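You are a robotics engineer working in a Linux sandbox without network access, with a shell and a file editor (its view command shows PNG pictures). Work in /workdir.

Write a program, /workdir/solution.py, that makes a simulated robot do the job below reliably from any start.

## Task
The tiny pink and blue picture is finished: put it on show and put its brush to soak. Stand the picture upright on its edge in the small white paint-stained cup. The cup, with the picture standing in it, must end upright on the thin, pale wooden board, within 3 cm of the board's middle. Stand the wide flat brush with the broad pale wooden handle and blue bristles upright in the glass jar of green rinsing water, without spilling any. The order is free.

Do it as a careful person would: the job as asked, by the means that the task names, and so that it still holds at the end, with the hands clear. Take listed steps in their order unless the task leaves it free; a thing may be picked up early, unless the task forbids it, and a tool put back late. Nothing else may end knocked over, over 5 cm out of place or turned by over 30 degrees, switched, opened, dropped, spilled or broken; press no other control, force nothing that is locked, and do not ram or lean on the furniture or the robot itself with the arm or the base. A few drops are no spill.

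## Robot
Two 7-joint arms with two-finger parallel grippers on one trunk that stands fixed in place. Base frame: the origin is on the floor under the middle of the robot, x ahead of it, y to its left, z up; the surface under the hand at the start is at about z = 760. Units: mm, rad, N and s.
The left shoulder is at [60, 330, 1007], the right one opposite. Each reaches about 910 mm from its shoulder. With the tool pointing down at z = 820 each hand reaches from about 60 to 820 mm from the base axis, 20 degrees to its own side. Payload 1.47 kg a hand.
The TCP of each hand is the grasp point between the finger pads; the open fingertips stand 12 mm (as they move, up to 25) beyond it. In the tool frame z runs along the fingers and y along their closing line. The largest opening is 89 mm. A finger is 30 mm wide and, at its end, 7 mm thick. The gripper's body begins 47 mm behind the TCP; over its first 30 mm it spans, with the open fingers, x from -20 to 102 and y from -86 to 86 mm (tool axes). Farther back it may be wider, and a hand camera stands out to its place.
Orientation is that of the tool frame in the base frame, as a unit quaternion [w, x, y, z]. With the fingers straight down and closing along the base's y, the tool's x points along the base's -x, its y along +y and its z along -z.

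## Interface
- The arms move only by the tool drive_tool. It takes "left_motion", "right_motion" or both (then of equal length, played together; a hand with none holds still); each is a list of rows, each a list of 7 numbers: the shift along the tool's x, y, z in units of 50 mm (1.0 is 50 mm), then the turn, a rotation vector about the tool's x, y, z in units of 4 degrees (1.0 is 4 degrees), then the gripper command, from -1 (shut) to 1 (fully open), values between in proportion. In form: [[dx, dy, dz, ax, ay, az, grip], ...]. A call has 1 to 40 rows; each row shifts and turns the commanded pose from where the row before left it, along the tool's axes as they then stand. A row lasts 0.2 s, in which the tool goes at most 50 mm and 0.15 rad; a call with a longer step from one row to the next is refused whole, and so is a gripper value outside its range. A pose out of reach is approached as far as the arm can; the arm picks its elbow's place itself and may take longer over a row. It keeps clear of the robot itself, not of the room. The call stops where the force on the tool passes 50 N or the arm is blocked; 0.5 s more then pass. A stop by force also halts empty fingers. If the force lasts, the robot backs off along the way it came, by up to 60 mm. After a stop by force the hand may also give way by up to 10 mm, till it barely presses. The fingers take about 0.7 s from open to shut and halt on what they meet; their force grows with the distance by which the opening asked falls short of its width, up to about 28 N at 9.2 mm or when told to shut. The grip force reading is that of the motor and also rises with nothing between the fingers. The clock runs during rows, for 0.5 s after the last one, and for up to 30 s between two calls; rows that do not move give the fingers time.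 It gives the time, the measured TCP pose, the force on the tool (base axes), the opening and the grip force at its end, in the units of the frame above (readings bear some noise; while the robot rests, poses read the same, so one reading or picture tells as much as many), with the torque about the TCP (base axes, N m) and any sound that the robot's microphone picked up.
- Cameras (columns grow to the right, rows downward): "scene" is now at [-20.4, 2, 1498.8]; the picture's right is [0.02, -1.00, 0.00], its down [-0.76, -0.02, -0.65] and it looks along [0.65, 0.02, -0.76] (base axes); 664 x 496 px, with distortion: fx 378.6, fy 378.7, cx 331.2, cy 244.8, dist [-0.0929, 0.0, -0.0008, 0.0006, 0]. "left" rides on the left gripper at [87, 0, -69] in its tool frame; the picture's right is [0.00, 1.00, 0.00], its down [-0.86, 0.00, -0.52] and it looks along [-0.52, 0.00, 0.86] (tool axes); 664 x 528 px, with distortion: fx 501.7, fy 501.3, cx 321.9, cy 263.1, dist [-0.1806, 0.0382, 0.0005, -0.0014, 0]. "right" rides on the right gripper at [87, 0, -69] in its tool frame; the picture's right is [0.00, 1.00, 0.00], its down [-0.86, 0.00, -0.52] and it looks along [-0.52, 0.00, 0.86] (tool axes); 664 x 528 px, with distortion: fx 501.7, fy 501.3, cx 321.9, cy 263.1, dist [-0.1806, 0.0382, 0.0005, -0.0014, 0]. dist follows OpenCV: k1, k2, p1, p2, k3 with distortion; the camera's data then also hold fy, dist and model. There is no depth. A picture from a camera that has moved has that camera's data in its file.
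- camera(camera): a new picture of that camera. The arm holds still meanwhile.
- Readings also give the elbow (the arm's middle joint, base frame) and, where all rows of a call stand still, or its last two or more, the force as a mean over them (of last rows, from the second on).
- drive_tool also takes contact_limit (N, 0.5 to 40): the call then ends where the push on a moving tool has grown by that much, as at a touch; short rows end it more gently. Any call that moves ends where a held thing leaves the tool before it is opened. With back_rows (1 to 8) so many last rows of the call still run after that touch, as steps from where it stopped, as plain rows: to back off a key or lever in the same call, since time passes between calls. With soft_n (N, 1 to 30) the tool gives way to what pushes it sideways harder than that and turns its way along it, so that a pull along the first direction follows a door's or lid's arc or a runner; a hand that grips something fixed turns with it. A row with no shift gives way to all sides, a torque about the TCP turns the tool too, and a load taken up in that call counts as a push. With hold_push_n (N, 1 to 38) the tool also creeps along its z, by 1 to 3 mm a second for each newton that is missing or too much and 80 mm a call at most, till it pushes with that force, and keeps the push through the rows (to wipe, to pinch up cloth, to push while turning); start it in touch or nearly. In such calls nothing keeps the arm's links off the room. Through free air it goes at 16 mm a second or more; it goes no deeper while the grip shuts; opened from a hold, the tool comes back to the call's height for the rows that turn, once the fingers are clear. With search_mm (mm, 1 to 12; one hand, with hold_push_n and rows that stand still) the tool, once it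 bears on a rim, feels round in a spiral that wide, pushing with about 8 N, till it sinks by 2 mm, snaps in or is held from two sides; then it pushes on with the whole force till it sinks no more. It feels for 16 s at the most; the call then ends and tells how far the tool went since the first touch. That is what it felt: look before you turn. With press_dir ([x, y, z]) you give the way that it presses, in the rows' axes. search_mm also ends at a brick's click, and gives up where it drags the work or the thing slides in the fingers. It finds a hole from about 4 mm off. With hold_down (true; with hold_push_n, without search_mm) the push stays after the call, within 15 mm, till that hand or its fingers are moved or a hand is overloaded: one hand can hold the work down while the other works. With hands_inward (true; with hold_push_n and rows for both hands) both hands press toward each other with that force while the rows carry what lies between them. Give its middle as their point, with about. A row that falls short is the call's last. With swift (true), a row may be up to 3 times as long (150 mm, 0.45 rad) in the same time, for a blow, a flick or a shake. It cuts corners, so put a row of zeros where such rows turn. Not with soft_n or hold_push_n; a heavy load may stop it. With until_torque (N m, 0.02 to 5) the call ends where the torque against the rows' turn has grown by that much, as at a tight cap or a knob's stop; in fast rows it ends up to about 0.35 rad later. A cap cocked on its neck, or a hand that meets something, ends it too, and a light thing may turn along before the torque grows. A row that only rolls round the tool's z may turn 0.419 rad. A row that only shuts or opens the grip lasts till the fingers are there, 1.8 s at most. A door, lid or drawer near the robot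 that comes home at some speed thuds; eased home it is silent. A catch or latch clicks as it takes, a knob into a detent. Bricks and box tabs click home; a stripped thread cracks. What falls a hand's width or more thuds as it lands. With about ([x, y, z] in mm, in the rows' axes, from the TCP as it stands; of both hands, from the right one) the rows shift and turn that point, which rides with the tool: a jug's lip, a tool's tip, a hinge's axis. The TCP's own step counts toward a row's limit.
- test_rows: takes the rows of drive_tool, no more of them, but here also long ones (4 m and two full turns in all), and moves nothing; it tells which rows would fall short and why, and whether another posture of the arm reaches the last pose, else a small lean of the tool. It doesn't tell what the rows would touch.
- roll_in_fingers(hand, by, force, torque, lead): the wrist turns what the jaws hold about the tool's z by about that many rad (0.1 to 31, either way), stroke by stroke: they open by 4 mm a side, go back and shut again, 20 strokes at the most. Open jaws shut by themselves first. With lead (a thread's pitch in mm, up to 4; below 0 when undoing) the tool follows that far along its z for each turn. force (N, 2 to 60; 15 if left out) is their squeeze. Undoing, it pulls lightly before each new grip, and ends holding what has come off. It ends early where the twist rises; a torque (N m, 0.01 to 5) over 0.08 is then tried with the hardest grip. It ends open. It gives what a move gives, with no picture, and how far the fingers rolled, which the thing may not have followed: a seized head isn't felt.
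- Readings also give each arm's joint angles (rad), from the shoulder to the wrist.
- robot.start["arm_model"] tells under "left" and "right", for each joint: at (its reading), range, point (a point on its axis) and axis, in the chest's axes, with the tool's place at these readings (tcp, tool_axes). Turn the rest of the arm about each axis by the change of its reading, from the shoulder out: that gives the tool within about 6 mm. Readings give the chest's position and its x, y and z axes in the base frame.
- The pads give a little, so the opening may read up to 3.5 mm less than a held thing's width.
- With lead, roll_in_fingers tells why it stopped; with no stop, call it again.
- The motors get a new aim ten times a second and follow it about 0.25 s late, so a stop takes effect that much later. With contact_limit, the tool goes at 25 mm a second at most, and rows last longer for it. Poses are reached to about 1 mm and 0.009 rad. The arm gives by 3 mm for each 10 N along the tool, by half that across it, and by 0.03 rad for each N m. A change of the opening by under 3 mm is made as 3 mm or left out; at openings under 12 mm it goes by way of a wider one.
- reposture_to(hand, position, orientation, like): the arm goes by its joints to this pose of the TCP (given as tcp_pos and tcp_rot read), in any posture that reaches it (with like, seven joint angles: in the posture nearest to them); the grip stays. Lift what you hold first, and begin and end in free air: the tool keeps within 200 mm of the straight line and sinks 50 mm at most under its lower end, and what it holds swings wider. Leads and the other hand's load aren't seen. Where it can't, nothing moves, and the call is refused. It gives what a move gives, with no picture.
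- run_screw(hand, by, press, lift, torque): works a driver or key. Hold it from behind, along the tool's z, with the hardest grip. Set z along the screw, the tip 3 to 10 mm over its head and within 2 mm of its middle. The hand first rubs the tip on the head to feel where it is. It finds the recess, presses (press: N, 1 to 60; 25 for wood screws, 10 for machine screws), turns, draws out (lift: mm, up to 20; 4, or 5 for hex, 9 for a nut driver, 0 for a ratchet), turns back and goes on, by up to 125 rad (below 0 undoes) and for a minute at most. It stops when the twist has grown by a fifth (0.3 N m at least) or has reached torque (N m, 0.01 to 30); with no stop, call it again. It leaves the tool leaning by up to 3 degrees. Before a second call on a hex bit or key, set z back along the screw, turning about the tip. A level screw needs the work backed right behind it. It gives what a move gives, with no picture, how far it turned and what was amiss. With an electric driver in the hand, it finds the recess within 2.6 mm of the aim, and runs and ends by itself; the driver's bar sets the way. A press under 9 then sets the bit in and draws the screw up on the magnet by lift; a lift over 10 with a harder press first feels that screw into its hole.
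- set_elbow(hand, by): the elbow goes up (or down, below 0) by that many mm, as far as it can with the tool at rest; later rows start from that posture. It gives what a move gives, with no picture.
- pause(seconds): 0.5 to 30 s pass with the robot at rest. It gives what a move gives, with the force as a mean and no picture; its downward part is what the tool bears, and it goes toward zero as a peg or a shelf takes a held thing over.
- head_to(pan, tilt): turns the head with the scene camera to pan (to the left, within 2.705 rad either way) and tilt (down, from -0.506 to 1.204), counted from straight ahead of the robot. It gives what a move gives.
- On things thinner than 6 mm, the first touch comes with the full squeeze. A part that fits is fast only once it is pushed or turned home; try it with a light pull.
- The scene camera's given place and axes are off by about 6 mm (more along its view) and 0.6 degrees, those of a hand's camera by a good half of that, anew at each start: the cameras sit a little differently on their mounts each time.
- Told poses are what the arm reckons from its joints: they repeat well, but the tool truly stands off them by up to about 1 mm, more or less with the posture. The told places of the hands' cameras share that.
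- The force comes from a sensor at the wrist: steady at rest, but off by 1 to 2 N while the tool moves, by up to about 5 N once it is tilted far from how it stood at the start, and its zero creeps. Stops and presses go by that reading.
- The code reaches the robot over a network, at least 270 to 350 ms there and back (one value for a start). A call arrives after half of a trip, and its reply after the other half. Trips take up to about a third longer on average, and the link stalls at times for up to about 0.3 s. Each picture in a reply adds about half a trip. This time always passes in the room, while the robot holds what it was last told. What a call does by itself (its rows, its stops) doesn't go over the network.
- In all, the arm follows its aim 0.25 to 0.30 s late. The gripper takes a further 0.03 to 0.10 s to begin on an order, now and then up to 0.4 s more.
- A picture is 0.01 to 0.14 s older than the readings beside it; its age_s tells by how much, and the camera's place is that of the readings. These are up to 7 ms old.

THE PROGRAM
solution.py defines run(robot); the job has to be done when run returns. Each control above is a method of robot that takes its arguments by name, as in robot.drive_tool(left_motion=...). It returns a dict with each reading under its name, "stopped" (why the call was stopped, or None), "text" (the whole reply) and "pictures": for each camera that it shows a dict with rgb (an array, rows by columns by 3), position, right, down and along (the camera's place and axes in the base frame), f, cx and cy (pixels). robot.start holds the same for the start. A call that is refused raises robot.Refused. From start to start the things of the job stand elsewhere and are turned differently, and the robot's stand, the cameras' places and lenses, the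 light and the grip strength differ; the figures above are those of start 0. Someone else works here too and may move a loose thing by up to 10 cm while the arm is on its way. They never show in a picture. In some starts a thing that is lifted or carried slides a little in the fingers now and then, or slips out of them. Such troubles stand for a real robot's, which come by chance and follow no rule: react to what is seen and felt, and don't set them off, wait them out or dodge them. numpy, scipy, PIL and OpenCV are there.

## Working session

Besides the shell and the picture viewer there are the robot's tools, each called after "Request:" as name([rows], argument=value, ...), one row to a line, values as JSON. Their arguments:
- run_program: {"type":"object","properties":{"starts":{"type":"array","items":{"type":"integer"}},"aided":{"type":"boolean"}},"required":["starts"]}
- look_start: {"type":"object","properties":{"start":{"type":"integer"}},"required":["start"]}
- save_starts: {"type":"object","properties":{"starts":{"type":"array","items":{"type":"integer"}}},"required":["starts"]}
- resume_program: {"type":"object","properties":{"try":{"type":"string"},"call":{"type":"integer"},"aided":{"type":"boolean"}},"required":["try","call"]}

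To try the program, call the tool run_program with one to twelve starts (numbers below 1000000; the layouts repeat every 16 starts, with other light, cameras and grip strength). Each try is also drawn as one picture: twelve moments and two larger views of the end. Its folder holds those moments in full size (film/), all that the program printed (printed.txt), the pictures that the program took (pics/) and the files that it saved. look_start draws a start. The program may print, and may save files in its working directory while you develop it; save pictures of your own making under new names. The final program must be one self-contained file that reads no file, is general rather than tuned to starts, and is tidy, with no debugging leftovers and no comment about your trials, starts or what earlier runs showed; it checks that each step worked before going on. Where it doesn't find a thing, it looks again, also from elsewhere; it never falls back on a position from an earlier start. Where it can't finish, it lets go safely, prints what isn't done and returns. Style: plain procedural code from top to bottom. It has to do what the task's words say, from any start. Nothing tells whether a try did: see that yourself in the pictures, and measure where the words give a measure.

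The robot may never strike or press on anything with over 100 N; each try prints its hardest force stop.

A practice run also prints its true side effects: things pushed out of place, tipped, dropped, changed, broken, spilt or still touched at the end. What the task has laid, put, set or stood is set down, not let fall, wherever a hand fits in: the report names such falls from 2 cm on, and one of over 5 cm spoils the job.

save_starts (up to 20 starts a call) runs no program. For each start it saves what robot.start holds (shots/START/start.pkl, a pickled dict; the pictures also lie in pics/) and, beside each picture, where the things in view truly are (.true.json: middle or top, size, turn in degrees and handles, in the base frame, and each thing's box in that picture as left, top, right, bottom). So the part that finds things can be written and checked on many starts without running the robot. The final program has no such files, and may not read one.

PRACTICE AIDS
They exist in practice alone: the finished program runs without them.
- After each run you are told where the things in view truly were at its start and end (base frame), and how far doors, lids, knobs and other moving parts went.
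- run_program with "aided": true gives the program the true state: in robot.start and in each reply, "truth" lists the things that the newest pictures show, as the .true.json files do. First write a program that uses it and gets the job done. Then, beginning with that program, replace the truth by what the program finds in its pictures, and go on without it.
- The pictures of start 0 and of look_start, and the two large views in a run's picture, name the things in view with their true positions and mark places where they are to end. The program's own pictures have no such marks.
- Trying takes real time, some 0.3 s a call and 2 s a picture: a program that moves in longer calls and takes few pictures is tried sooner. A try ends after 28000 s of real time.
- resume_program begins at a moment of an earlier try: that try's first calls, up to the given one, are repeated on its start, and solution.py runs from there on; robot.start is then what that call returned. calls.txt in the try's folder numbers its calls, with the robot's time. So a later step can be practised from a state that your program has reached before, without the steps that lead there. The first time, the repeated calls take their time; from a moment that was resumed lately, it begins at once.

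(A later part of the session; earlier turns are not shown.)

View /workdir/dev/m1.png

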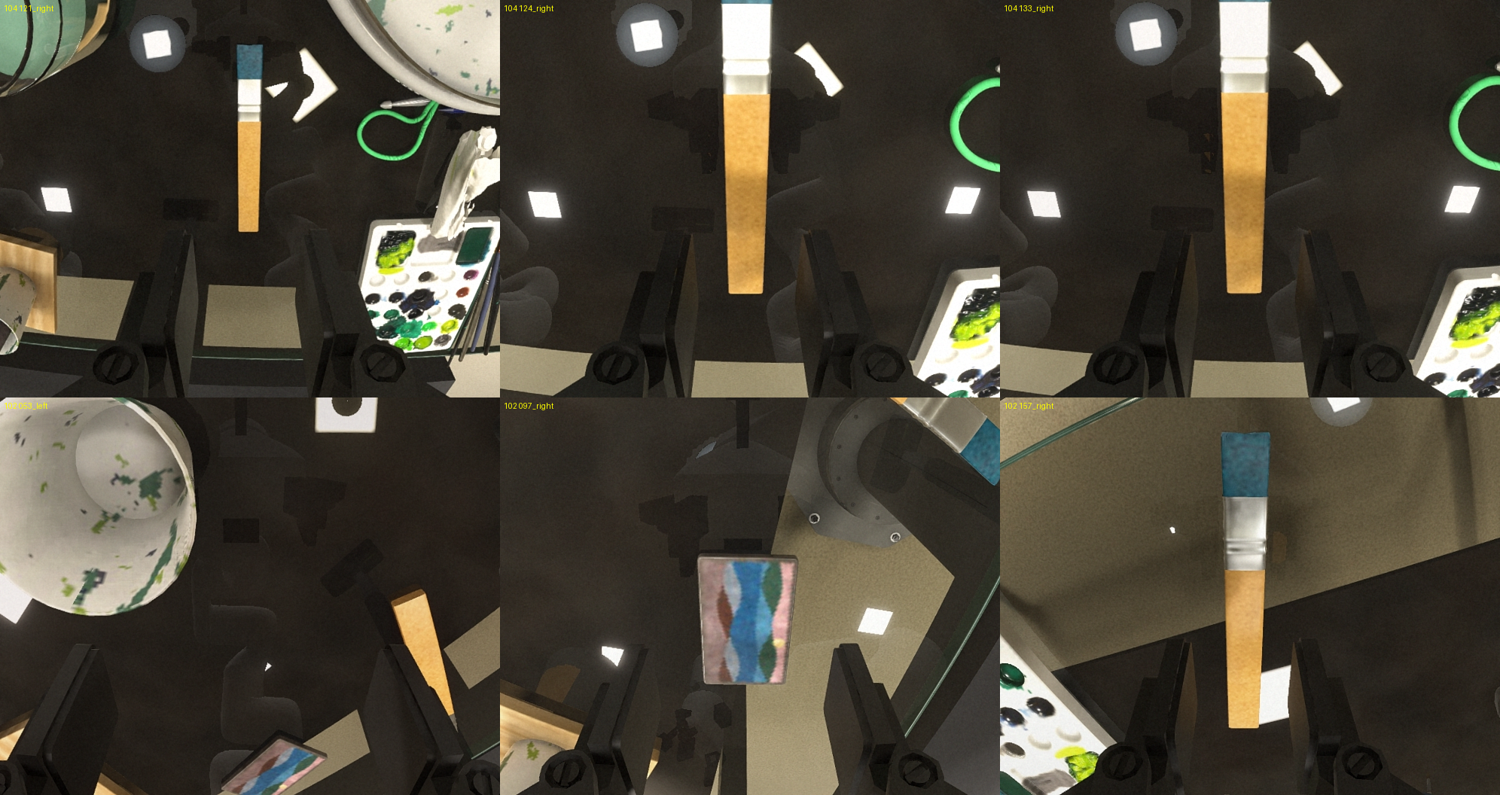

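Request:
run_program(starts=[102,103,104], aided=true)

```text
start 102: the program ran to its end; ended at 335 s after 142 calls; force stops 0; side effects: none; picture: runs/021_start102/film.png
truly, at the start (base frame, mm): acrylic picture tile middle [313.0, 19.0, 762.0], turned 153.0 degrees; white mixing cup middle [432.0, -78.0, 790.0], turned -9.0 degrees; birch plaque middle [415.0, 143.0, 764.0], turned 164.0 degrees; flat wash brush middle [296.0, -99.0, 763.0], turned 160.0 degrees; rinsing jar middle [554.0, 111.0, 812.0], turned -67.0 degrees; slate bottle cap middle [612.0, -234.0, 857.0], turned -110.0 degrees; crumpled paper wad middle [447.0, -276.0, 780.0], turned -90.0 degrees; green yarn loop middle [485.0, -204.0, 765.0]; paint palette middle [314.0, -271.0, 765.0], turned -86.0 degrees; rust bottle cap middle [662.0, -189.0, 857.0], turned -170.0 degrees; water mister trigger middle [700.0, 221.0, 940.0], turned to -0.0 degrees (shut 0.0, open 20.0); navy bottle cap middle [625.0, -301.0, 857.0], turned -50.0 degrees; slate paint bottle middle [612.0, -234.0, 821.0], turned -110.0 degrees; grey crochet hook middle [514.0, -253.0, 763.0], turned 101.0 degrees; blue pencil middle [506.0, -263.0, 763.0], turned 98.0 degrees; teal filbert brush middle [409.0, -332.0, 766.0], turned 25.0 degrees
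truly, at the end (base frame, mm): acrylic picture tile middle [414.0, 140.0, 808.0], turned 62.0 degrees; white mixing cup middle [414.0, 140.0, 799.0], turned 7.0 degrees; birch plaque middle [415.0, 143.0, 764.0], turned 164.0 degrees; flat wash brush middle [532.0, 120.0, 838.0], turned -24.0 degrees; rinsing jar middle [554.0, 111.0, 812.0], turned -67.0 degrees; unfinished landscape painting middle [305.0, -575.0, 766.0], turned -93.0 degrees; grey mixing plate middle [345.0, -435.0, 760.0], turned -90.0 degrees; cream liner brush middle [324.0, -399.0, 764.0], turned 32.0 degrees; yellow yarn scrap middle [420.0, -452.0, 776.0]; blue flat brush middle [295.0, -390.0, 771.0], turned 24.0 degrees; birch spotter brush middle [317.0, -385.0, 765.0], turned 26.0 degrees; red lead box middle [422.0, -459.0, 767.0], turned -143.0 degrees; amber round brush middle [305.0, -382.0, 764.0], turned 26.0 degrees; black rigger brush middle [304.0, -367.0, 769.0], turned 19.0 degrees; black long brush middle [288.0, -374.0, 763.0], turned 19.0 degrees; green yarn ball middle [473.0, -482.0, 783.0]
truly, parts that move: water mister trigger turns from 0 (shut) to 20 (open) degrees: -0 at the start, -0 to -0 on the way, -0 at the end
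Done: the picture stands in the cup on the board, and the brush in the jar.

start 103: the program ran to its end; ended at 462 s after 184 calls; force stops 0; side effects: none; picture: runs/021_start103/film.png
truly, at the start (base frame, mm): acrylic picture tile middle [358.0, 44.0, 762.0], turned 64.0 degrees; white mixing cup middle [639.0, -45.0, 790.0], turned 97.0 degrees; birch plaque middle [336.0, 194.0, 764.0], turned 167.0 degrees; flat wash brush middle [489.0, -40.0, 763.0], turned -53.0 degrees; rinsing jar middle [639.0, 66.0, 812.0], turned 139.0 degrees; paint palette middle [364.0, -271.0, 765.0], turned -86.0 degrees; crumpled paper wad middle [497.0, -276.0, 780.0], turned -90.0 degrees; green yarn loop middle [535.0, -204.0, 765.0]; slate bottle cap middle [662.0, -234.0, 857.0], turned -110.0 degrees; green round brush middle [363.0, -338.0, 763.0], turned 4.0 degrees; teal filbert brush middle [459.0, -332.0, 766.0], turned 25.0 degrees; frosted mixing slab middle [370.0, 330.0, 763.0], turned -95.0 degrees; slate blue brush middle [352.0, -360.0, 763.0], turned 14.0 degrees; black rigger brush middle [354.0, -367.0, 769.0], turned 19.0 degrees; silver shader brush middle [326.0, -357.0, 764.0], turned 12.0 degrees; black detail brush middle [305.0, -351.0, 762.0], turned 8.0 degrees
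truly, at the end (base frame, mm): acrylic picture tile middle [339.0, 196.0, 808.0], turned 64.0 degrees; white mixing cup middle [339.0, 195.0, 799.0], turned 133.0 degrees; birch plaque middle [336.0, 194.0, 764.0], turned 167.0 degrees; flat wash brush middle [618.0, 77.0, 838.0], turned -25.0 degrees; rinsing jar middle [639.0, 66.0, 812.0], turned 139.0 degrees; unfinished landscape painting middle [355.0, -575.0, 766.0], turned -93.0 degrees; cream liner brush middle [374.0, -399.0, 764.0], turned 32.0 degrees; blue flat brush middle [345.0, -390.0, 771.0], turned 24.0 degrees; grey mixing plate middle [395.0, -435.0, 760.0], turned -90.0 degrees; birch spotter brush middle [367.0, -385.0, 765.0], turned 26.0 degrees; amber round brush middle [355.0, -382.0, 764.0], turned 26.0 degrees; black rigger brush middle [354.0, -367.0, 769.0], turned 19.0 degrees; black long brush middle [338.0, -374.0, 763.0], turned 19.0 degrees; silver shader brush middle [326.0, -357.0, 764.0], turned 12.0 degrees; yellow yarn scrap middle [470.0, -452.0, 776.0]; slate blue brush middle [352.0, -360.0, 763.0], turned 14.0 degrees
truly, parts that move: water mister trigger turns from 0 (shut) to 20 (open) degrees: -0 at the start, -0 to -0 on the way, -0 at the end
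Setback: the cup is no longer in its place
Setback: the right hand did not get hold of the tile
Done: the picture stands in the cup on the board, and the brush in the jar.

start 104: the program ran to its end; ended at 349 s after 166 calls; force stops 0; side effects: none; picture: runs/021_start104/film.png
truly, at the start (base frame, mm): acrylic picture tile middle [320.0, -114.0, 762.0], turned 135.0 degrees; white mixing cup middle [467.0, -59.0, 790.0], turned 40.0 degrees; birch plaque middle [355.0, 81.0, 764.0], turned 166.0 degrees; flat wash brush middle [511.0, -143.0, 763.0], turned 3.0 degrees; rinsing jar middle [613.0, -12.0, 812.0], turned -28.0 degrees; crumpled paper wad middle [497.0, -326.0, 780.0], turned -90.0 degrees; green yarn loop middle [535.0, -254.0, 765.0]; slate bottle cap middle [662.0, -284.0, 857.0], turned -110.0 degrees; paint palette middle [364.0, -321.0, 765.0], turned -86.0 degrees; grey crochet hook middle [564.0, -303.0, 763.0], turned 101.0 degrees; blue pencil middle [556.0, -313.0, 763.0], turned 98.0 degrees; rust bottle cap middle [712.0, -239.0, 857.0], turned -170.0 degrees; slate paint bottle middle [662.0, -284.0, 821.0], turned -110.0 degrees; teal filbert brush middle [459.0, -382.0, 766.0], turned 25.0 degrees; navy bottle cap middle [675.0, -351.0, 857.0], turned -50.0 degrees; frosted mixing slab middle [370.0, 280.0, 763.0], turned -95.0 degrees
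truly, at the end (base frame, mm): acrylic picture tile middle [349.0, 92.0, 807.0], turned 63.0 degrees; white mixing cup middle [357.0, 85.0, 799.0], turned 44.0 degrees; birch plaque middle [355.0, 81.0, 764.0], turned 166.0 degrees; flat wash brush middle [511.0, -143.0, 763.0], turned 3.0 degrees; rinsing jar middle [613.0, -12.0, 812.0], turned -28.0 degrees; blue flat brush middle [345.0, -440.0, 771.0], turned 24.0 degrees; cream liner brush middle [374.0, -449.0, 764.0], turned 32.0 degrees; birch spotter brush middle [367.0, -435.0, 765.0], turned 26.0 degrees; black rigger brush middle [354.0, -417.0, 769.0], turned 19.0 degrees; amber round brush middle [355.0, -431.0, 764.0], turned 26.0 degrees; black long brush middle [338.0, -424.0, 763.0], turned 19.0 degrees; grey mixing plate middle [395.0, -485.0, 760.0], turned -90.0 degrees; silver shader brush middle [326.0, -406.0, 764.0], turned 12.0 degrees; unfinished landscape painting middle [355.0, -625.0, 766.0], turned -93.0 degrees; slate blue brush middle [352.0, -409.0, 763.0], turned 14.0 degrees; black detail brush middle [305.0, -401.0, 762.0], turned 8.0 degrees
truly, parts that move: water mister trigger turns from 0 (shut) to 20 (open) degrees: -0 at the start, -0 to -0 on the way, -0 at the end
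Setback: the tile is no longer in its place
Setback: the brush is no longer in its place
Setback: the brush is no longer in its place
Setback: the brush is no longer in its place
Setback: the brush is no longer in its place
Setback: the brush is no longer in its place
Setback: the brush is no longer in its place
Not done: the brush does not stand in the jar.
```

```bash
cd /workdir/runs && grep -n "" 021_start103/log.txt | sed -n '/pick_flat/,$p' | cut -c1-190 | head -90
```

```text
100:58 160.2 pick_flat/close_look R [333.4, 40.3, 955.1] w 56.8 0.1 F [0.6, -0.3, -0.5] q7 -2.386 E [93.0, -294.0, 1301.0]  
101:59   PIC 20 right pick_flat/close_look
102:      find tile score 0.93 [360.6, 43.6, 764.2, 12] err [2.6, -0.4, 0.2] 
103:60 162.0 pick_flat/move R [349.6, 41.2, 924.4] w 56.8 0.0 F [-0.1, -0.2, -0.5] q7 -2.503 E [87.0, -266.0, 1296.0]  
104:61 163.8 pick_flat/move R [349.8, 41.4, 830.1] w 56.8 0.0 F [0.4, -0.2, -0.2] q7 -2.686 E [79.0, -204.0, 1276.0]  
105:62   PIC 21 right pick_flat/confirm
106:      find tile score 0.71 [361.5, 43.5, 764.2, 12] err [3.5, -0.5, 0.2] next 0.13
107:63 166.7 pick_flat/feel R [350.6, 41.2, 796.0] w 56.8 0.1 F [0.0, 0.2, -0.2] q7 -2.751 E [83.0, -182.0, 1264.0]  
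108:64 170.0 pick_flat/feel R [350.6, 40.9, 781.6] w 56.8 0.4 F [0.8, 0.0, -0.1] q7 -2.789 E [82.0, -171.0, 1258.0] TOUCH 
109:65 171.1 pick_flat/move R [349.5, 40.6, 783.8] w 56.8 0.0 F [0.5, -0.2, -0.4] q7 -2.789 E [82.0, -173.0, 1259.0]  
110:66 172.9 pick_flat/grip/set_fingers R [349.4, 40.6, 784.6] w 41.2 27.6 F [-0.1, -0.5, -0.3] q7 -2.782 E [82.0, -174.0, 1259.0]  
111:      plan_handover (array([349.76303156,  40.94229701, 764.21495166]),) [500. 120. 945.]
112:67 176.2 pick_flat/move R [350.0, 40.5, 955.0] w 41.2 27.7 F [-0.1, -0.1, -0.8] q7 -2.466 E [91.0, -282.0, 1299.0]  
113:68 185.0 hand_over/move R [496.3, 98.2, 944.7] w 41.2 27.7 F [0.2, 0.1, -0.5] q7 1.206 E [114.0, -177.0, 1257.0]  
114:69 186.1 hand_over/move R [499.7, 99.9, 944.8] w 41.2 27.7 F [-0.3, 0.3, -0.7] q7 1.304 E [118.0, -175.0, 1255.0]  
115:70 189.2 hand_over/move L [500.6, 193.0, 1007.1] w 29.6 0.0 F [0.0, 0.5, 0.4] q7 -0.319 E [94.0, 369.0, 1300.0]  
116:71 193.2 hand_over/feel L [500.6, 151.8, 965.0] w 29.6 0.1 F [0.0, 0.5, 0.4] q7 -0.424 E [110.0, 331.0, 1300.0]  
117:72 194.7 hand_over/grip/set_fingers L [500.6, 151.7, 965.0] w 4.1 25.7 F [0.2, 0.3, 0.4] q7 -0.422 E [110.0, 331.0, 1300.0]  
118:73 195.9 hand_over/release/set_fingers R [499.8, 99.6, 944.8] w 60.9 0.1 F [0.0, 0.2, -0.3] q7 1.304 E [117.0, -176.0, 1255.0]  
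119:74 198.0 hand_over/back_off/move R [499.9, 49.9, 993.8] w 60.9 0.1 F [0.0, 0.5, -0.4] q7 1.358 E [108.0, -224.0, 1281.0]  
120:75 202.1 hand_over/park R [299.1, -520.1, 1017.7] w 60.9 0.1 F [0.4, -0.1, -0.6] q7 0.771 E [-113.0, -510.0, 1168.0]  
121:76 203.6 REPOSTURE right [299.3, -520.2, 1017.4] [0.168, -0.77, -0.623, 2.407, -0.421, 1.419, 0.429] E [-106.0, -389.0, 1247.0] 
122:77 208.7 lower_into/close_look L [326.6, 172.3, 955.7] w 4.1 25.4 F [0.1, 0.2, 0.3] q7 -1.189 E [25.0, 466.0, 1270.0]  
123:78   PIC 22 left lower_into/close_look
124:      truth tile [328.0, 175.0, 909.0] tilt 90 yaw 64.0
125:      find cup score 0.37 [337.8, 194.9, 828.8, 0] err [-0.2, 0.9, -0.2] next 0.17
126:79 210.4 lower_into/move L [337.8, 195.3, 955.0] w 4.1 26.0 F [-0.1, 0.3, 0.4] q7 -1.232 E [21.0, 473.0, 1265.0]  
127:80 213.0 lower_into/feel L [337.8, 194.8, 919.2] w 4.1 26.1 F [-0.2, 0.3, 0.4] q7 -1.237 E [27.0, 463.0, 1271.0]  
128:81   PIC 23 left lower_into/confirm
129:      truth tile [339.0, 197.0, 873.0] tilt 90 yaw 64.0
130:      find cup score 0.12 [336.2, 213.2, 828.9, 0] err [-1.8, 19.2, -0.1] 
131:!! Setback: the cup is no longer in its place
132:82 214.8 let_go/put_back/rise L [337.9, 195.0, 950.6] w 4.1 26.0 F [0.0, 0.1, 0.3] q7 -1.244 E [21.0, 471.0, 1266.0]  
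133:83 219.9 let_go/put_back/hand_over/move L [500.2, 151.3, 965.7] w 4.1 25.5 F [0.1, 0.4, 0.3] q7 -0.414 E [109.0, 334.0, 1301.0]  
134:84 224.0 let_go/put_back/hand_over/move R [500.8, 57.1, 987.3] w 66.7 0.0 F [0.1, 0.0, 0.2] q7 1.461 E [140.0, -277.0, 1289.0]  
135:85 227.5 let_go/put_back/hand_over/feel R [501.1, 99.4, 945.1] w 66.7 0.0 F [0.1, -0.2, 0.0] q7 1.412 E [164.0, -249.0, 1274.0]  
136:86 229.2 let_go/put_back/hand_over/grip/set_fingers R [501.9, 97.8, 946.4] w 0.0 21.7 F [-1.1, -2.2, 2.0] q7 1.41 E [164.0, -250.0, 1274.0]  
137:87 230.8 let_go/put_back/hand_over/grip/set_fingers R [501.6, 98.7, 945.4] w 67.3 0.1 F [-0.1, 0.2, -0.2] q7 1.405 E [164.0, -250.0, 1274.0]  
138:!! Setback: the right hand did not get hold of the tile
139:88 239.7 let_go L [499.8, 151.0, 846.4] w 4.1 25.4 F [-0.1, 0.6, 0.3] q7 -0.806 E [169.0, 233.0, 1266.0]  
140:89 242.6 let_go L [500.0, 150.8, 820.4] w 4.1 25.9 F [0.0, 0.4, 0.3] q7 -0.869 E [183.0, 217.0, 1253.0] TOUCH 
141:90 243.9 let_go/release/set_fingers L [499.9, 150.8, 821.5] w 20.0 0.0 F [0.0, 0.4, 0.2] q7 -0.867 E [183.0, 217.0, 1254.0]  
142:91 246.2 survey/park/rise L [499.5, 151.0, 955.1] w 20.0 0.2 F [0.1, 0.5, 0.1] q7 -0.454 E [113.0, 324.0, 1300.0]  
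143:92 250.0 survey/park L [301.2, 520.1, 1019.2] w 20.0 0.1 F [0.1, 0.4, 0.2] q7 0.436 E [-106.0, 394.0, 1246.0]  
144:93 251.1 survey/park/rise R [501.3, 98.7, 954.7] w 67.3 0.1 F [0.1, -0.1, -0.1] q7 1.429 E [161.0, -252.0, 1276.0]  
145:94 256.1 survey/park R [301.5, -519.5, 1019.9] w 67.3 0.0 F [-0.1, -0.4, -0.2] q7 0.421 E [-103.0, -384.0, 1250.0]  
146:95   PIC 24 scene survey
147:      truth tile [498.0, 119.0, 762.0] tilt 0 yaw 143.0
148:      sfind board score 0.37 [336.5, 200.8, 772.1, 166] err [0.5, 6.8, 3.1] 
149:      sfind cup score 0.40 [342.2, 203.9, 830.0, 0] err [4.2, 9.9, 1.0] 
150:      sfind brush score 1.00 [491.7, -32.2, 768.5, 307] err [2.7, 7.8, 2.5] 
151:      sfind tile score 0.98 [502.1, 128.0, 765.8, 90] err [4.1, 9.0, 1.8] 
152:96 261.1 survey/locate/close_look L [525.2, 119.8, 1020.2] w 20.0 0.1 F [0.0, 0.3, 0.0] q7 -0.037 E [133.0, 285.0, 1292.0]  
153:97   PIC 25 left survey/locate/close_look
154:      find tile score 0.99 [496.3, 119.6, 764.2, 90] err [-1.7, 0.6, 0.2] next 0.10
155:      sfind jar score 0.70 [647.6, 76.1, 816.1, 0] err [8.6, 10.1, 0.1] 
156:      plan_flat ('tile',) namespace(hand='right', reverse=1, offset=12, camera_up=0)
157:98 265.6 pick_flat/close_look/park L [300.5, 518.6, 1020.1] w 20.0 0.1 F [0.0, 0.3, 0.1] q7 0.452 E [-108.0, 396.0, 1244.0]  
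158:99 270.7 pick_flat/close_look R [495.1, 93.9, 956.0] w 57.1 0.0 F [0.1, 0.0, -0.3] q7 2.417 E [207.0, -218.0, 1240.0]  
159:100   PIC 26 right pick_flat/close_look
160:      find tile score 0.92 [499.1, 119.4, 764.4, 90] err [1.1, 0.4, 0.4] 
161:101 273.1 pick_flat/move R [497.9, 108.1, 926.6] w 57.1 0.1 F [0.1, -0.5, 0.0] q7 2.436 E [216.0, -208.0, 1230.0]  
162:102 274.9 pick_flat/move R [499.1, 107.1, 830.4] w 57.1 0.0 F [0.0, -0.4, -0.1] q7 2.449 E [234.0, -195.0, 1207.0]  
163:103   PIC 27 right pick_flat/confirm
164:      find tile score 0.68 [498.2, 119.9, 764.7, 90] err [0.2, 0.9, 0.7] 
165:104 277.7 pick_flat/feel R [498.0, 107.9, 795.7] w 57.1 0.1 F [0.2, 0.1, -0.4] q7 2.456 E [241.0, -188.0, 1196.0]  
166:105 281.1 pick_flat/feel R [498.3, 108.1, 781.0] w 57.1 0.0 F [0.6, -0.1, 0.2] q7 2.45 E [244.0, -185.0, 1190.0] TOUCH 
167:106 282.1 pick_flat/move R [498.3, 107.8, 784.2] w 57.1 0.1 F [0.3, 0.1, -0.1] q7 2.457 E [243.0, -185.0, 1192.0]  
168:107 283.7 pick_flat/grip/set_fingers R [498.3, 107.9, 784.2] w 41.2 27.9 F [0.4, 0.2, 0.0] q7 2.457 E [243.0, -185.0, 1192.0]  
169:      plan_handover (array([498.30100652, 107.89779376, 764.69081129]),) [500. 120. 945.]
170:108 286.9 pick_flat/move R [497.5, 108.0, 955.2] w 41.2 27.5 F [0.7, -0.1, -0.7] q7 2.424 E [211.0, -205.0, 1231.0]  
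171:109 289.1 hand_over/move R [499.7, 99.7, 945.4] w 41.2 27.8 F [0.2, 0.4, -0.3] q7 1.501 E [187.0, -284.0, 1272.0]  
172:110 293.0 hand_over/move L [499.7, 194.4, 1008.8] w 29.9 0.1 F [0.0, 0.4, 0.2] q7 -0.274 E [92.0, 389.0, 1297.0]  
173:111 296.5 hand_over/feel L [499.2, 151.4, 965.6] w 29.9 0.0 F [-0.2, 0.5, -0.1] q7 -0.408 E [109.0, 338.0, 1300.0]  
174:112 298.9 hand_over/grip/set_fingers L [499.6, 151.0, 965.3] w 4.1 25.6 F [0.5, 2.0, 0.2] q7 -0.408 E [110.0, 337.0, 1300.0]  
175:113 300.4 hand_over/release/set_fingers R [499.5, 99.4, 945.6] w 60.9 0.0 F [0.4, 0.3, 0.1] q7 1.503 E [187.0, -284.0, 1272.0]  
176:114 302.2 hand_over/back_off/move R [499.2, 50.1, 994.5] w 60.9 0.0 F [0.2, -0.1, -0.6] q7 1.504 E [145.0, -300.0, 1291.0]  
177:115 307.1 hand_over/park R [301.0, -520.0, 1019.7] w 60.9 0.0 F [0.2, -0.3, -0.2] q7 0.119 E [-58.0, -289.0, 1277.0]  
178:116 312.1 lower_into/close_look L [326.1, 171.6, 955.0] w 4.1 25.3 F [0.1, 0.3, 0.0] q7 -1.162 E [33.0, 473.0, 1267.0]  
179:117   PIC 28 left lower_into/close_look
180:      truth tile [327.0, 173.0, 912.0] tilt 90 yaw 64.0
181:      find cup score 0.37 [337.8, 194.8, 828.8, 0] err [-0.2, 0.8, -0.2] next 0.15
182:118 313.9 lower_into/move L [338.1, 194.3, 954.9] w 4.1 25.8 F [0.0, 0.0, 0.2] q7 -1.216 E [26.0, 478.0, 1263.0]  
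183:119 316.4 lower_into/feel L [337.9, 194.2, 919.4] w 4.1 25.6 F [0.0, 0.1, 0.2] q7 -1.208 E [34.0, 472.0, 1267.0]  
184:120   PIC 29 left lower_into/confirm
185:      truth tile [339.0, 195.0, 876.0] tilt 90 yaw 64.0
186:      find cup score 0.31 [337.5, 194.5, 828.7, 0] err [-0.5, 0.5, -0.3] next 0.15
187:121 318.1 lower_into/move L [338.1, 194.2, 919.6] w 4.1 25.7 F [0.1, 0.0, 0.0] q7 -1.208 E [33.0, 472.0, 1267.0]  
188:122 320.6 lower_into/feel L [337.4, 194.2, 888.7] w 4.1 25.6 F [-0.1, 0.2, 0.3] q7 -1.206 E [39.0, 460.0, 1274.0]  
189:123   PIC 30 left lower_into/confirm
```

```bash
cd /workdir/runs && grep -n -B14 -A3 '!! Setback' 021_start104/log.txt | cut -c1-190 | head -60; grep plan_flat 021_start104/log.txt | head -3; grep -n "lower_into" 021_start104/log.txt | cut -c1-200 | tail -12
```

```text
96-      sfind board score 0.42 [356.0, 80.9, 772.1, 167] err [1.0, -0.1, 3.1] next 0.10
97-      sfind cup score 0.62 [359.2, 82.2, 829.3, 0] err [4.2, 1.2, 0.3] 
98-      sfind brush score 0.53 [515.4, -141.7, 766.3, 3] err [4.4, 1.3, 0.3] 
99-      sfind tile score 0.99 [324.8, -113.8, 765.5, 83] err [4.8, 0.2, 1.5] 
100-      sfind jar score 0.80 [619.7, -8.3, 816.0, 0] err [6.7, 3.7, 0.0] next 0.13
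101-      plan_flat ('tile',) namespace(hand='right', reverse=1, offset=12, camera_up=0)
102-59 134.7 pick_flat/close_look R [317.9, -138.2, 954.8] w 56.8 0.0 F [-0.1, 0.0, -0.1] q7 1.536 E [-103.0, -124.0, 1147.0]  
103-60   PIC 21 right pick_flat/close_look
104-      find tile score 0.75 [320.8, -113.4, 764.1, 81] err [0.8, 0.6, 0.1] 
105-61 136.4 pick_flat/move R [318.5, -125.3, 925.0] w 56.8 0.0 F [-0.2, 0.1, -0.3] q7 1.571 E [-105.0, -123.0, 1142.0]  
106-62 138.3 pick_flat/move R [319.4, -124.9, 829.5] w 56.8 0.1 F [-0.1, -0.1, -0.1] q7 1.518 E [-104.0, -111.0, 1124.0]  
107-63   PIC 22 right pick_flat/confirm
108-      truth tile [320.0, -204.0, 762.0] tilt 0 yaw 137.0
109-      find tile score 0.00 None  
110:!! Setback: the tile is no longer in its place
111-64 141.9 survey/park/rise R [319.2, -125.3, 955.2] w 56.8 0.0 F [0.3, -0.1, -0.2] q7 1.578 E [-104.0, -124.0, 1146.0]  
112-65 145.8 survey/park R [300.8, -519.9, 1019.5] w 56.8 0.0 F [0.0, 0.2, 0.1] q7 -0.099 E [-11.0, -229.0, 1278.0]  
113-66 148.9 REPOSTURE right [301.1, -519.3, 1019.0] [0.176, -0.766, -0.621, 2.4, -0.421, 1.424, 0.442] E [-104.0, -390.0, 1248.0] 
--
177-106 238.4 survey/park L [299.6, 520.5, 1021.8] w 16.0 0.1 F [0.1, 0.4, -0.2] q7 0.325 E [-93.0, 353.0, 1261.0]  
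178-107   PIC 33 scene survey
179-      sfind board score 0.44 [356.7, 80.9, 771.3, 167] err [1.7, -0.1, 2.3] 
180-      sfind cup score 0.68 [360.5, 85.9, 830.4, 0] err [3.5, 0.9, 1.4] 
181-      sfind brush score 0.53 [515.8, -141.6, 766.3, 3] err [4.8, 1.4, 0.3] 
182-      sfind jar score 0.66 [619.8, -8.6, 816.0, 0] err [6.8, 3.4, 0.0] 
183-      plan_flat ('brush',) namespace(hand='right', reverse=0, offset=-22, camera_up=0)
184-108 243.0 pick_flat/close_look R [545.6, -140.3, 954.8] w 32.0 0.2 F [0.0, -0.1, 0.1] q7 0.312 E [155.0, -288.0, 1286.0]  
185-109   PIC 34 right pick_flat/close_look
186-      find brush score 1.00 [511.8, -142.5, 766.4, 3] err [0.8, 0.5, 0.4] 
187-110 245.6 pick_flat/move R [489.6, -143.1, 924.8] w 32.0 0.0 F [0.0, 0.0, 0.0] q7 0.361 E [119.0, -303.0, 1298.0]  
188-111 247.5 pick_flat/move R [489.7, -142.6, 830.5] w 32.0 0.1 F [0.1, 0.4, -0.1] q7 0.349 E [158.0, -283.0, 1284.0]  
189-112   PIC 35 right pick_flat/confirm
190-      find brush score 0.00 None  
191:!! Setback: the brush is no longer in its place
192-113 250.3 survey/park/rise R [489.5, -142.7, 954.2] w 32.0 0.1 F [-0.1, 0.4, -0.2] q7 0.363 E [111.0, -308.0, 1299.0]  
193-114 253.6 survey/park R [300.5, -521.0, 1019.2] w 32.0 0.1 F [0.1, 0.1, -0.2] q7 0.33 E [-93.0, -358.0, 1261.0]  
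194-115   PIC 36 scene survey
195-      sfind board score 0.44 [356.7, 80.9, 771.2, 167] err [1.7, -0.1, 2.2] next 0.11
196-      sfind cup score 0.66 [360.1, 85.8, 830.6, 0] err [3.1, 0.8, 1.6] 
197-      sfind brush score 0.48 [515.6, -141.7, 766.3, 3] err [4.6, 1.3, 0.3] 
198-      sfind jar score 0.75 [619.5, -8.3, 816.1, 0] err [6.5, 3.7, 0.1] 
199-      plan_flat ('brush',) namespace(hand='right', reverse=0, offset=-22, camera_up=0)
200-116 258.3 pick_flat/close_look R [538.0, -142.8, 955.4] w 32.0 0.1 F [-0.2, 0.1, -0.2] q7 0.312 E [149.0, -290.0, 1288.0]  
201-117   PIC 37 right pick_flat/close_look
202-      find brush score 1.00 [511.6, -142.5, 766.3, 3] err [0.6, 0.5, 0.3] 
203-118 261.0 pick_flat/move R [490.8, -143.2, 925.0] w 32.0 0.1 F [-0.2, 0.1, 0.2] q7 0.356 E [119.0, -303.0, 1297.0]  
204-119 263.1 pick_flat/move R [490.3, -143.5, 829.7] w 32.0 0.1 F [-0.3, -0.1, 0.4] q7 0.34 E [158.0, -282.0, 1284.0]  
205-120   PIC 38 right pick_flat/confirm
206-      find brush score 0.13 [495.7, -143.5, 766.0, 3] err [-15.3, -0.5, 0.0] 
207:!! Setback: the brush is no longer in its place
208-121 265.9 survey/park/rise R [489.9, -143.5, 955.0] w 32.0 0.1 F [0.0, 0.3, -0.1] q7 0.36 E [110.0, -308.0, 1300.0]  
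209-122 269.2 survey/park R [298.4, -519.7, 1020.6] w 32.0 0.1 F [0.1, 0.7, 0.0] q7 0.349 E [-97.0, -360.0, 1258.0]  
210-123   PIC 39 scene survey
211-      sfind board score 0.44 [356.6, 80.8, 771.3, 167] err [1.6, -0.2, 2.3] 
212-      sfind cup score 0.70 [360.2, 85.8, 830.5, 0] err [3.2, 0.8, 1.5] 
213-      sfind brush score 0.50 [515.4, -141.7, 766.3, 3] err [4.4, 1.3, 0.3] 
214-      sfind jar score 0.80 [619.5, -8.5, 816.0, 0] err [6.5, 3.5, 0.0] 
215-      plan_flat ('brush',) namespace(hand='right', reverse=0, offset=-22, camera_up=0)
216-124 273.1 pick_flat/close_look R [537.5, -141.0, 955.6] w 32.0 0.1 F [-0.1, -0.4, 0.0] q7 0.309 E [149.0, -289.0, 1288.0]  
217-125   PIC 40 right pick_flat/close_look
      plan_flat ('tile',) namespace(hand='right', reverse=1, offset=12, camera_up=0)
      plan_flat ('tile',) namespace(hand='right', reverse=1, offset=12, camera_up=0)
      plan_flat ('brush',) namespace(hand='right', reverse=0, offset=-22, camera_up=0)
147:89 202.5 lower_into/close_look L [339.9, 62.5, 955.8] w 4.0 25.7 F [0.1, 0.1, -0.3] q7 -1.388 E [67.0, 373.0, 1301.0]  
148:90   PIC 28 left lower_into/close_look
151:91 204.3 lower_into/move L [355.5, 81.7, 955.7] w 4.0 25.9 F [0.0, 0.0, -0.7] q7 -1.438 E [66.0, 378.0, 1301.0]  
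152:92 206.8 lower_into/feel L [355.5, 81.7, 919.4] w 4.0 25.4 F [-0.1, 0.3, -0.1] q7 -1.461 E [72.0, 364.0, 1302.0]  
153:93   PIC 29 left lower_into/confirm
156:94 208.4 lower_into/move L [355.4, 81.6, 919.7] w 4.0 25.4 F [0.0, 0.3, -0.1] q7 -1.461 E [72.0, 364.0, 1302.0]  
157:95 210.9 lower_into/feel L [356.2, 82.1, 889.5] w 4.0 25.7 F [0.1, 0.2, -0.5] q7 -1.473 E [79.0, 349.0, 1303.0]  
158:96   PIC 30 left lower_into/confirm
161:97 217.3 lower_into/feel L [355.7, 82.3, 855.1] w 4.0 25.4 F [0.2, 0.0, 0.2] q7 -1.504 E [87.0, 328.0, 1303.0] TOUCH 
162:98 218.6 lower_into/release/set_fingers L [355.7, 82.4, 855.0] w 16.0 0.1 F [0.2, 0.2, -0.3] q7 -1.504 E [87.0, 328.0, 1303.0]  
163:100 223.1 lower_into/back_off/move L [355.9, 82.2, 905.6] w 16.0 0.1 F [0.2, 0.2, -0.2] q7 -1.466 E [74.0, 357.0, 1303.0]  
```

```bash
cd /workdir/dev && cat ev4.py; cat ev5.py; cat summ.py; cat variants.txt; cat common.py | head -70; sed -n 156,180p ../runs/021_start104/log.txt | cut -c1-170; grep -n "truth tile" ../runs/021_start104/log.txt
```

```text
from common import *
import core as V, sys, re, copy, collections
from scipy.spatial.transform import Rotation
from multiprocessing import Pool
cv2.setNumThreads(1)
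BASE=copy.deepcopy(V.LOOKS)
VAR=eval(open('variants.txt').read())
def one(d):
    out=[]
    m=[l for l in open(d+'/log.txt') if l.strip().startswith('calibrate')]
    sh=eval(m[-1][m[-1].index('{'):],{'array':np.array})
    for i,(f,l) in enumerate(runpics(d)):
        if l['cam']=='scene' or 'calibrate' in l['tag'] or l['cam'] not in sh or i>70: continue
        pic=loadpic(f); w,x,y,z=l['tcp'][1]; R=Rotation.from_quat([x,y,z,w]).as_matrix()
        pic['position']=pic['position']+R@sh[l['cam']]; pic['calibrated']=True; pic=V.add_channels(pic,V.white_balance(loadpic(d+'/pics/000_'+l['cam']+'.png')))
        for k,t in l['truth'].items():
            if t.get('tilt',0)>5 or t['foot_top_z'][0]>771 or k not in VAR: continue
            c=np.array([*t['centre'][:2],t['foot_top_z'][0]+V.LOOKS[k]['top']])
            loc=R.T@(c-l['tcp'][0])
            if np.hypot(*loc[:2])>60: continue
            for vi,v in enumerate(VAR[k]):
                V.LOOKS[k]={**BASE[k],**v}; pic['stiff']=v.get('stiff')
                ms=V.matches(V.SimpleNamespace(at={}),pic,k,c,60); s,p=ms[0] if ms else (0,None); nx=max([a for a,b in ms[1:] if np.hypot(*(b[:2]-c[:2]))>8]+[0])
                out.append((k,vi,l['tag'].split('/')[-1]+('_b' if 'lower' in l['tag'] else '')+('_c' if 'move_cup' in l['tag'] else ''),(s,nx),99 if p is None else np.hypot(*(p[:2]-c[:2])),f"{d.split('/')[-1].replace('_start','/')}:{i}"))
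    return out
ds=sorted(sum([glob.glob('../runs/'+a+'*') for a in sys.argv[1:]],[]))
R=sum(Pool(2).map(one,ds),[])
S=collections.defaultdict(list)
for k,vi,tag,s,e,n in R: S[(k,tag,vi)].append((s[0],e,n,s[1]))
for key in sorted(S):
    v=S[key]; s=sorted(v); e=sorted(v,key=lambda a:-a[1])
    print(key,len(v),'score med %.2f min %.2f %s'%(np.median([a[0] for a in v]),s[0][0],s[0][2]),'| err med %.1f max'%np.median([a[1] for a in v]),[(round(float(a[1]),1),a[2]) for a in e[:2]],'rival %.2f'%max(a[3] for a in v))
from common import *
import core as V, sys, collections
from types import SimpleNamespace as NS
from scipy.spatial.transform import Rotation
from multiprocessing import Pool
cv2.setNumThreads(1)
def one(d):
    out=[]
    m=[l for l in open(d+'/log.txt') if l.strip().startswith('calibrate')]
    sh=eval(m[-1][m[-1].index('{'):],{'array':np.array}); T={}
    for i,(f,l) in enumerate(runpics(d)):
        T.update(l['truth'])
        if i>60 or (l['cam']!='scene' and (i%2 or l['cam'] not in sh)): continue
        pic=loadpic(f); pic['calibrated']=l['cam']!='scene'
        if l['cam']!='scene':
            w,x,y,z=l['tcp'][1]; R=Rotation.from_quat([x,y,z,w]).as_matrix()
            pic['position']=pic['position']+R@sh[l['cam']]; c=l['tcp'][0]; span=180
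            if c[2]<940: continue
        else: c=(480,40); span=360
        pic=V.add_channels(pic,V.white_balance(loadpic(d+'/pics/000_'+l['cam']+'.png'))); job=NS(at={})
        if 'board' in T: job.at['board']=np.r_[T['board']['centre'][:2],769,np.radians(T['board']['yaw'])]
        for k in V.LOOKS:
            ms=V.matches(job,pic,k,c,span); t=T.get(k); n=f"{d.split('/')[-1].replace('_start','/')}:{i}"
            if t is None: continue
            ok=[np.hypot(*(p[:2]-t['centre'][:2]))<35 for s,p in ms]
            resting=t.get('tilt',0)<5 and t['foot_top_z'][0]<771
            for (s,p),o in zip(ms,ok):
                if not o: out.append((l['cam']=='scene',k,'false',round(s,2),n,np.round(p[:2]).tolist())); break
            if l['cam']=='scene' and resting: out.append((True,k,'true',round(ms[ok.index(True)][0],2) if any(ok) else 0,n,ok.index(True) if any(ok) else -1))
    return out
ds=sorted(sum([glob.glob('../runs/'+a+'*') for a in sys.argv[1:]],[]))
R=sum(Pool(2).map(one,ds),[])
S=collections.defaultdict(list)
for r in R: S[r[:3]].append((float(r[3]),)+r[4:])
for k in sorted(S):
    v=sorted(S[k]); print(k,len(v),'med',v[len(v)//2][0],v[-4:] if k[2]=='false' else v[:4], collections.Counter(x[2] for x in v) if k[2]=='true' else '')
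import sys,re,glob,collections,numpy as np
S=collections.defaultdict(list)
for d in sorted(sum([glob.glob('/workdir/runs/'+a+'*') for a in sys.argv[1:] if a[0]!='-'],[])):
    L=open(d+'/log.txt').read().split('\n'); tag='';ev=[];n=0;pic=0;sh=[]
    for l in L:
        m=re.match(r'(\d+)   PIC (\d+) (\w+) (.*)',l)
        if m: tag=('scene ' if m[3]=='scene' else '')+'/'.join(m[4].split('/')[-2:]); pic=m[2]; n=m[1]
        m=re.match(r' +s?find (\w+) score ([\d.]+) (None|\[.*?\])( err \[(.*)\])?',l)
        if m:
            e=np.array(eval('['+m[5]+']')) if m[5] else None
            true=e is not None and np.hypot(*e[:2])<20
            S[('scene' if 'sfind' in l else tag,m[1],'true' if true else ('false' if e is not None else '?'))].append((float(m[2]),d.split('/')[-1]+':'+pic,np.hypot(*e[:2]) if true else 0))
        if l.startswith('!!') or 'Error' in l: ev.append(f'[{n}/p{pic}] '+l[3:75])
        m=re.match(r' +share (\w+) (.*)',l)
        if m: sh.append(m[1][0]+m[2])
    print(d.split('/')[-1],'|',' '.join(sh),'|','; '.join(ev).replace('Setback: ','').replace('Done: the picture stands in the cup on the board, and the brush in the j','DONE'))
if '-s' in sys.argv:
  for k in sorted(S):
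    v=sorted(S[k]); s=[x[0] for x in v]
    if k[2]=='false': print(k,len(v),'max',[(x[0],x[1]) for x in v[-2:]])
    else: print(k,len(v),'med %.2f'%np.median(s),'min',[(x[0],x[1]) for x in v[:2]],'maxerr %.1f'%max(x[2] for x in v))
{'board':[{}, {'edge':'w1'}, {'edge':'w2'}, {'edge':'w1','wall':(0,1)}]}
import json,pickle,numpy as np,cv2
def project(pic,P):
    P=np.asarray(P,float); d=P-np.asarray(pic['position'])
    z=d@np.asarray(pic['along']); x=d@np.asarray(pic['right'])/z; y=d@np.asarray(pic['down'])/z
    k1,k2,p1,p2,k3=pic['dist']; r2=x*x+y*y; g=1+r2*(k1+r2*(k2+r2*k3))
    u=x*g+2*p1*x*y+p2*(r2+2*x*x); v=y*g+p1*(r2+2*y*y)+2*p2*x*y
    return np.stack([pic['f']*u+pic['cx'],pic['fy']*v+pic['cy']],-1)
def rect(pic,c,z,half,res,yaw=0):
    n=int(half/res); a=(np.arange(-n,n+1))*res
    U,V=np.meshgrid(a,-a); cs,sn=np.cos(yaw),np.sin(yaw)
    P=np.stack([c[0]+U*cs-V*sn,c[1]+U*sn+V*cs,np.full_like(U,z)],-1)
    uv=project(pic,P).astype(np.float32)
    return cv2.remap(pic['rgb'],uv[...,0],uv[...,1],cv2.INTER_CUBIC)
def shot(s):
    st=pickle.load(open(f'/workdir/shots/{s}/start.pkl','rb'))
    T={}
    for c in ['scene','left','right']:
        for t in json.load(open(f'/workdir/shots/{s}/pics/000_{c}.true.json'))['things']: T[t['name']]=t
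    return st,T
def grid(im,res,step=10):
    im=im.copy(); n=im.shape[0]//2
    for k in range(-20,21):
        p=int(round(n+k*step/res))
        for j in range(-20,21):
            q=int(round(n+j*step/res))
            if 0<=p<im.shape[0] and 0<=q<im.shape[0]: cv2.circle(im,(p,q),1,(255,0,0),-1)
    return im
def save(name,rgb): cv2.imwrite(name,cv2.cvtColor(rgb,cv2.COLOR_RGB2BGR))
def loadpic(path):
    p=json.load(open(path[:-4]+'.json'))
    for k in ('position','right','down','along','dist'): p[k]=np.array(p[k],float)
    p['rgb']=cv2.cvtColor(cv2.imread(path),cv2.COLOR_BGR2RGB)
    return p
def plane(pic,o,u,v,hu,hv,res):
    U,V=np.meshgrid(np.arange(-hu,hu+res/2,res),np.arange(-hv,hv+res/2,res))
    P=np.array(o,float)+U[...,None]*np.array(u,float)+V[...,None]*np.array(v,float)
    uv=project(pic,P).astype(np.float32)
    return cv2.remap(pic['rgb'],uv[...,0],uv[...,1],cv2.INTER_CUBIC)
import glob,os
def runpics(d):
    L=json.load(open(d+'/log.json')); fs=[f for f in sorted(glob.glob(d+'/pics/*.png')) if not os.path.basename(f).startswith('000_')]
    fs.sort(key=lambda f:int(os.path.basename(f).split('_')[0]))
    assert len(fs)==len(L),(len(fs),len(L))
    return list(zip(fs,L))
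def sheet(ims,out,cols=4,w=332,labels=None):
    h=int(w*528/664); W=np.zeros((h*((len(ims)+cols-1)//cols),w*cols,3),np.uint8)
    for i,im in enumerate(ims):
        s=min(w/im.shape[1],h/im.shape[0]); im=cv2.resize(im,None,fx=s,fy=s,interpolation=cv2.INTER_AREA)[:h,:w]
        if labels: cv2.putText(im,labels[i],(3,12),0,0.4,(255,255,0),1)
        W[(i//cols)*h:(i//cols)*h+im.shape[0],(i%cols)*w:(i%cols)*w+im.shape[1]]=im
    save(out,W)
NAMES={'tile':'acrylic picture tile','cup':'white mixing cup','board':'birch plaque','brush':'flat wash brush','jar':'rinsing jar'}
def tpose(k,t): return np.array([*t['centre'][:2],np.radians(t.get('yaw',0)-(53.15 if k=='tile' else 0))])
94 208.4 lower_into/move L [355.4, 81.6, 919.7] w 4.0 25.4 F [0.0, 0.3, -0.1] q7 -1.461 E [72.0, 364.0, 1302.0]  
95 210.9 lower_into/feel L [356.2, 82.1, 889.5] w 4.0 25.7 F [0.1, 0.2, -0.5] q7 -1.473 E [79.0, 349.0, 1303.0]  
96   PIC 30 left lower_into/confirm
      truth tile [358.0, 84.0, 843.0] tilt 90 yaw 50.0
      find cup score 0.56 [356.0, 81.9, 828.9, 0] err [1.0, 0.9, -0.1] 
97 217.3 lower_into/feel L [355.7, 82.3, 855.1] w 4.0 25.4 F [0.2, 0.0, 0.2] q7 -1.504 E [87.0, 328.0, 1303.0] TOUCH 
98 218.6 lower_into/release/set_fingers L [355.7, 82.4, 855.0] w 16.0 0.1 F [0.2, 0.2, -0.3] q7 -1.504 E [87.0, 328.0, 1303.0]  
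100 223.1 lower_into/back_off/move L [355.9, 82.2, 905.6] w 16.0 0.1 F [0.2, 0.2, -0.2] q7 -1.466 E [74.0, 357.0, 1303.0]  
101 224.7 survey/park/rise L [355.8, 82.4, 954.8] w 16.0 0.1 F [0.3, 0.4, -0.1] q7 -1.452 E [64.0, 375.0, 1301.0]  
102 229.8 survey/park L [301.7, 520.7, 1020.7] w 16.0 0.1 F [0.4, 0.6, -0.1] q7 0.325 E [-90.0, 353.0, 1263.0]  
103   PIC 31 scene survey
      truth tile [349.0, 92.0, 807.0] tilt 108 yaw 63.0
      truth cup [357.0, 85.0, 799.0] tilt 0 yaw 44.0
      sfind board score 0.44 [356.7, 80.7, 771.3, 166] err [1.7, -0.3, 2.3] 
      sfind cup score 0.77 [360.4, 85.8, 830.4, 0] err [3.4, 0.8, 1.4] 
      sfind brush score 0.53 [515.7, -141.7, 766.3, 3] err [4.7, 1.3, 0.3] 
      sfind jar score 0.80 [619.6, -8.1, 816.1, 0] err [6.6, 3.9, 0.1] next 0.11
104 234.4 stands_inside L [379.2, 62.4, 985.0] w 16.0 0.0 F [0.1, 0.3, -0.5] q7 -0.005 E [57.0, 332.0, 1305.0]  
105   PIC 32 left stands_inside
      find cup score 0.27 [357.4, 86.0, 829.0, 0] err [0.4, 1.0, -0.0] 
      share blue 0.413
106 238.4 survey/park L [299.6, 520.5, 1021.8] w 16.0 0.1 F [0.1, 0.4, -0.2] q7 0.325 E [-93.0, 353.0, 1261.0]  
107   PIC 33 scene survey
      sfind board score 0.44 [356.7, 80.9, 771.3, 167] err [1.7, -0.1, 2.3] 
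      sfind cup score 0.68 [360.5, 85.9, 830.4, 0] err [3.5, 0.9, 1.4] 
4:      truth tile [320.0, -114.0, 762.0] tilt 0 yaw 135.0
108:      truth tile [320.0, -204.0, 762.0] tilt 0 yaw 137.0
149:      truth tile [341.0, 64.0, 910.0] tilt 90 yaw 50.0
154:      truth tile [357.0, 83.0, 874.0] tilt 90 yaw 50.0
159:      truth tile [358.0, 84.0, 843.0] tilt 90 yaw 50.0
167:      truth tile [349.0, 92.0, 807.0] tilt 108 yaw 63.0
```

```bash
cd /workdir/runs && sed -n '72,90p;122,160p' 020_start102/calls.txt | tr '\n' ';'; echo; grep -h "find cup" 021_start103/log.txt | cut -c1-120; ls
```

```text
72 172.0 s drive_tool;73 172.4 s camera;74 173.8 s drive_tool;75 175.9 s drive_tool;76 176.3 s camera;77 178.8 s drive_tool;78 182.0 s drive_tool;79 183.2 s drive_tool;80 184.4 s drive_tool;81 187.5 s drive_tool;82 188.7 s drive_tool;83 192.4 s drive_tool;84 192.8 s camera;85 197.7 s drive_tool;86 198.1 s camera;87 202.0 s drive_tool;88 205.5 s drive_tool;89 206.1 s camera;90 207.4 s drive_tool;122 285.2 s drive_tool;123 285.5 s camera;124 291.8 s drive_tool;125 292.2 s camera;126 293.6 s drive_tool;127 295.5 s drive_tool;128 295.9 s camera;129 298.5 s drive_tool;130 301.3 s drive_tool;131 302.4 s drive_tool;132 303.7 s drive_tool;133 307.0 s drive_tool;134 313.4 s drive_tool;135 314.5 s drive_tool;136 318.0 s drive_tool;137 318.3 s camera;138 322.8 s drive_tool;139 323.1 s camera;140 325.7 s drive_tool;141 326.1 s camera;142 327.6 s drive_tool;143 329.5 s drive_tool;144 329.9 s camera;145 332.6 s drive_tool;146 335.4 s drive_tool;147 336.4 s drive_tool;148 338.0 s drive_tool;149 341.3 s drive_tool;150 345.7 s drive_tool;151 346.8 s drive_tool;152 350.1 s drive_tool;153 350.4 s camera;154 355.6 s drive_tool;155 356.0 s camera;156 360.4 s drive_tool;157 360.8 s camera;158 362.3 s drive_tool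;159 364.2 s drive_tool;160 364.5 s camera;
      sfind cup score 0.56 [646.4, -36.2, 822.4, 0] err [7.4, 8.8, 2.4] next 0.22
      find cup score 0.58 [643.5, -43.2, 818.5, 0] err [4.5, 1.8, -1.5] next 0.13
      find cup score 0.79 [640.2, -46.4, 820.2, 0] err [1.2, -1.4, 0.2] next 0.15
      find cup score 0.87 [640.6, -46.9, 820.4, 0] err [1.6, -1.9, 0.4] next 0.11
      sfind cup score 0.41 [342.3, 204.0, 830.1, 0] err [4.3, 10.0, 1.1] 
      find cup score 0.71 [338.4, 194.7, 828.8, 0] err [0.4, 0.7, -0.2] 
      sfind cup score 0.38 [342.5, 204.0, 829.8, 0] err [4.5, 10.0, 0.8] 
      find cup score 0.37 [337.8, 194.9, 828.8, 0] err [-0.2, 0.9, -0.2] next 0.17
      find cup score 0.12 [336.2, 213.2, 828.9, 0] err [-1.8, 19.2, -0.1] 
      sfind cup score 0.40 [342.2, 203.9, 830.0, 0] err [4.2, 9.9, 1.0] 
      find cup score 0.37 [337.8, 194.8, 828.8, 0] err [-0.2, 0.8, -0.2] next 0.15
      find cup score 0.31 [337.5, 194.5, 828.7, 0] err [-0.5, 0.5, -0.3] next 0.15
      find cup score 0.26 [337.6, 194.5, 828.8, 0] err [-0.4, 0.5, -0.2] 
      sfind cup score 0.18 [343.5, 205.1, 829.5, 0] err [4.5, 10.1, 0.5] next 0.12
      find cup score 0.54 [338.4, 195.7, 828.9, 0] err [-0.6, 0.7, -0.1] 
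      sfind cup score 0.19 [343.3, 205.3, 829.6, 0] err [4.3, 10.3, 0.6] 
      sfind cup score 0.22 [342.9, 205.0, 830.0, 0] err [3.9, 10.0, 1.0] next 0.22
      sfind cup score 0.17 [343.4, 205.1, 829.6, 0] err [4.4, 10.1, 0.6] 
      find cup score 0.48 [338.7, 195.7, 828.9, 0] err [-0.3, 0.7, -0.1] 
      sfind cup score 0.19 [343.1, 205.1, 829.8, 0] err [4.1, 10.1, 0.8] 
      find cup score 0.58 [338.4, 195.8, 828.9, 0] err [-0.6, 0.8, -0.1] 
      sfind cup score 0.18 [343.3, 205.1, 829.7, 0] err [4.3, 10.1, 0.7] 
002_start0
003_start0
004_start0
005_start0
006_start1
006_start11
006_start3
006_start7
009_start0
009_start7
010_start1
010_start11
010_start14
010_start2
010_start3
010_start4
010_start5
010_start6
011_start10
011_start5
011_start8
011_start9
012_start12
012_start13
012_start15
013_start16
013_start19
013_start28
016_start18
016_start20
016_start23
016_start27
016_start30
016_start77
017_start18
018_start18
019_start18
020_start100
020_start101
020_start102
020_start103
020_start104
020_start105
021_start102
021_start103
021_start104
```

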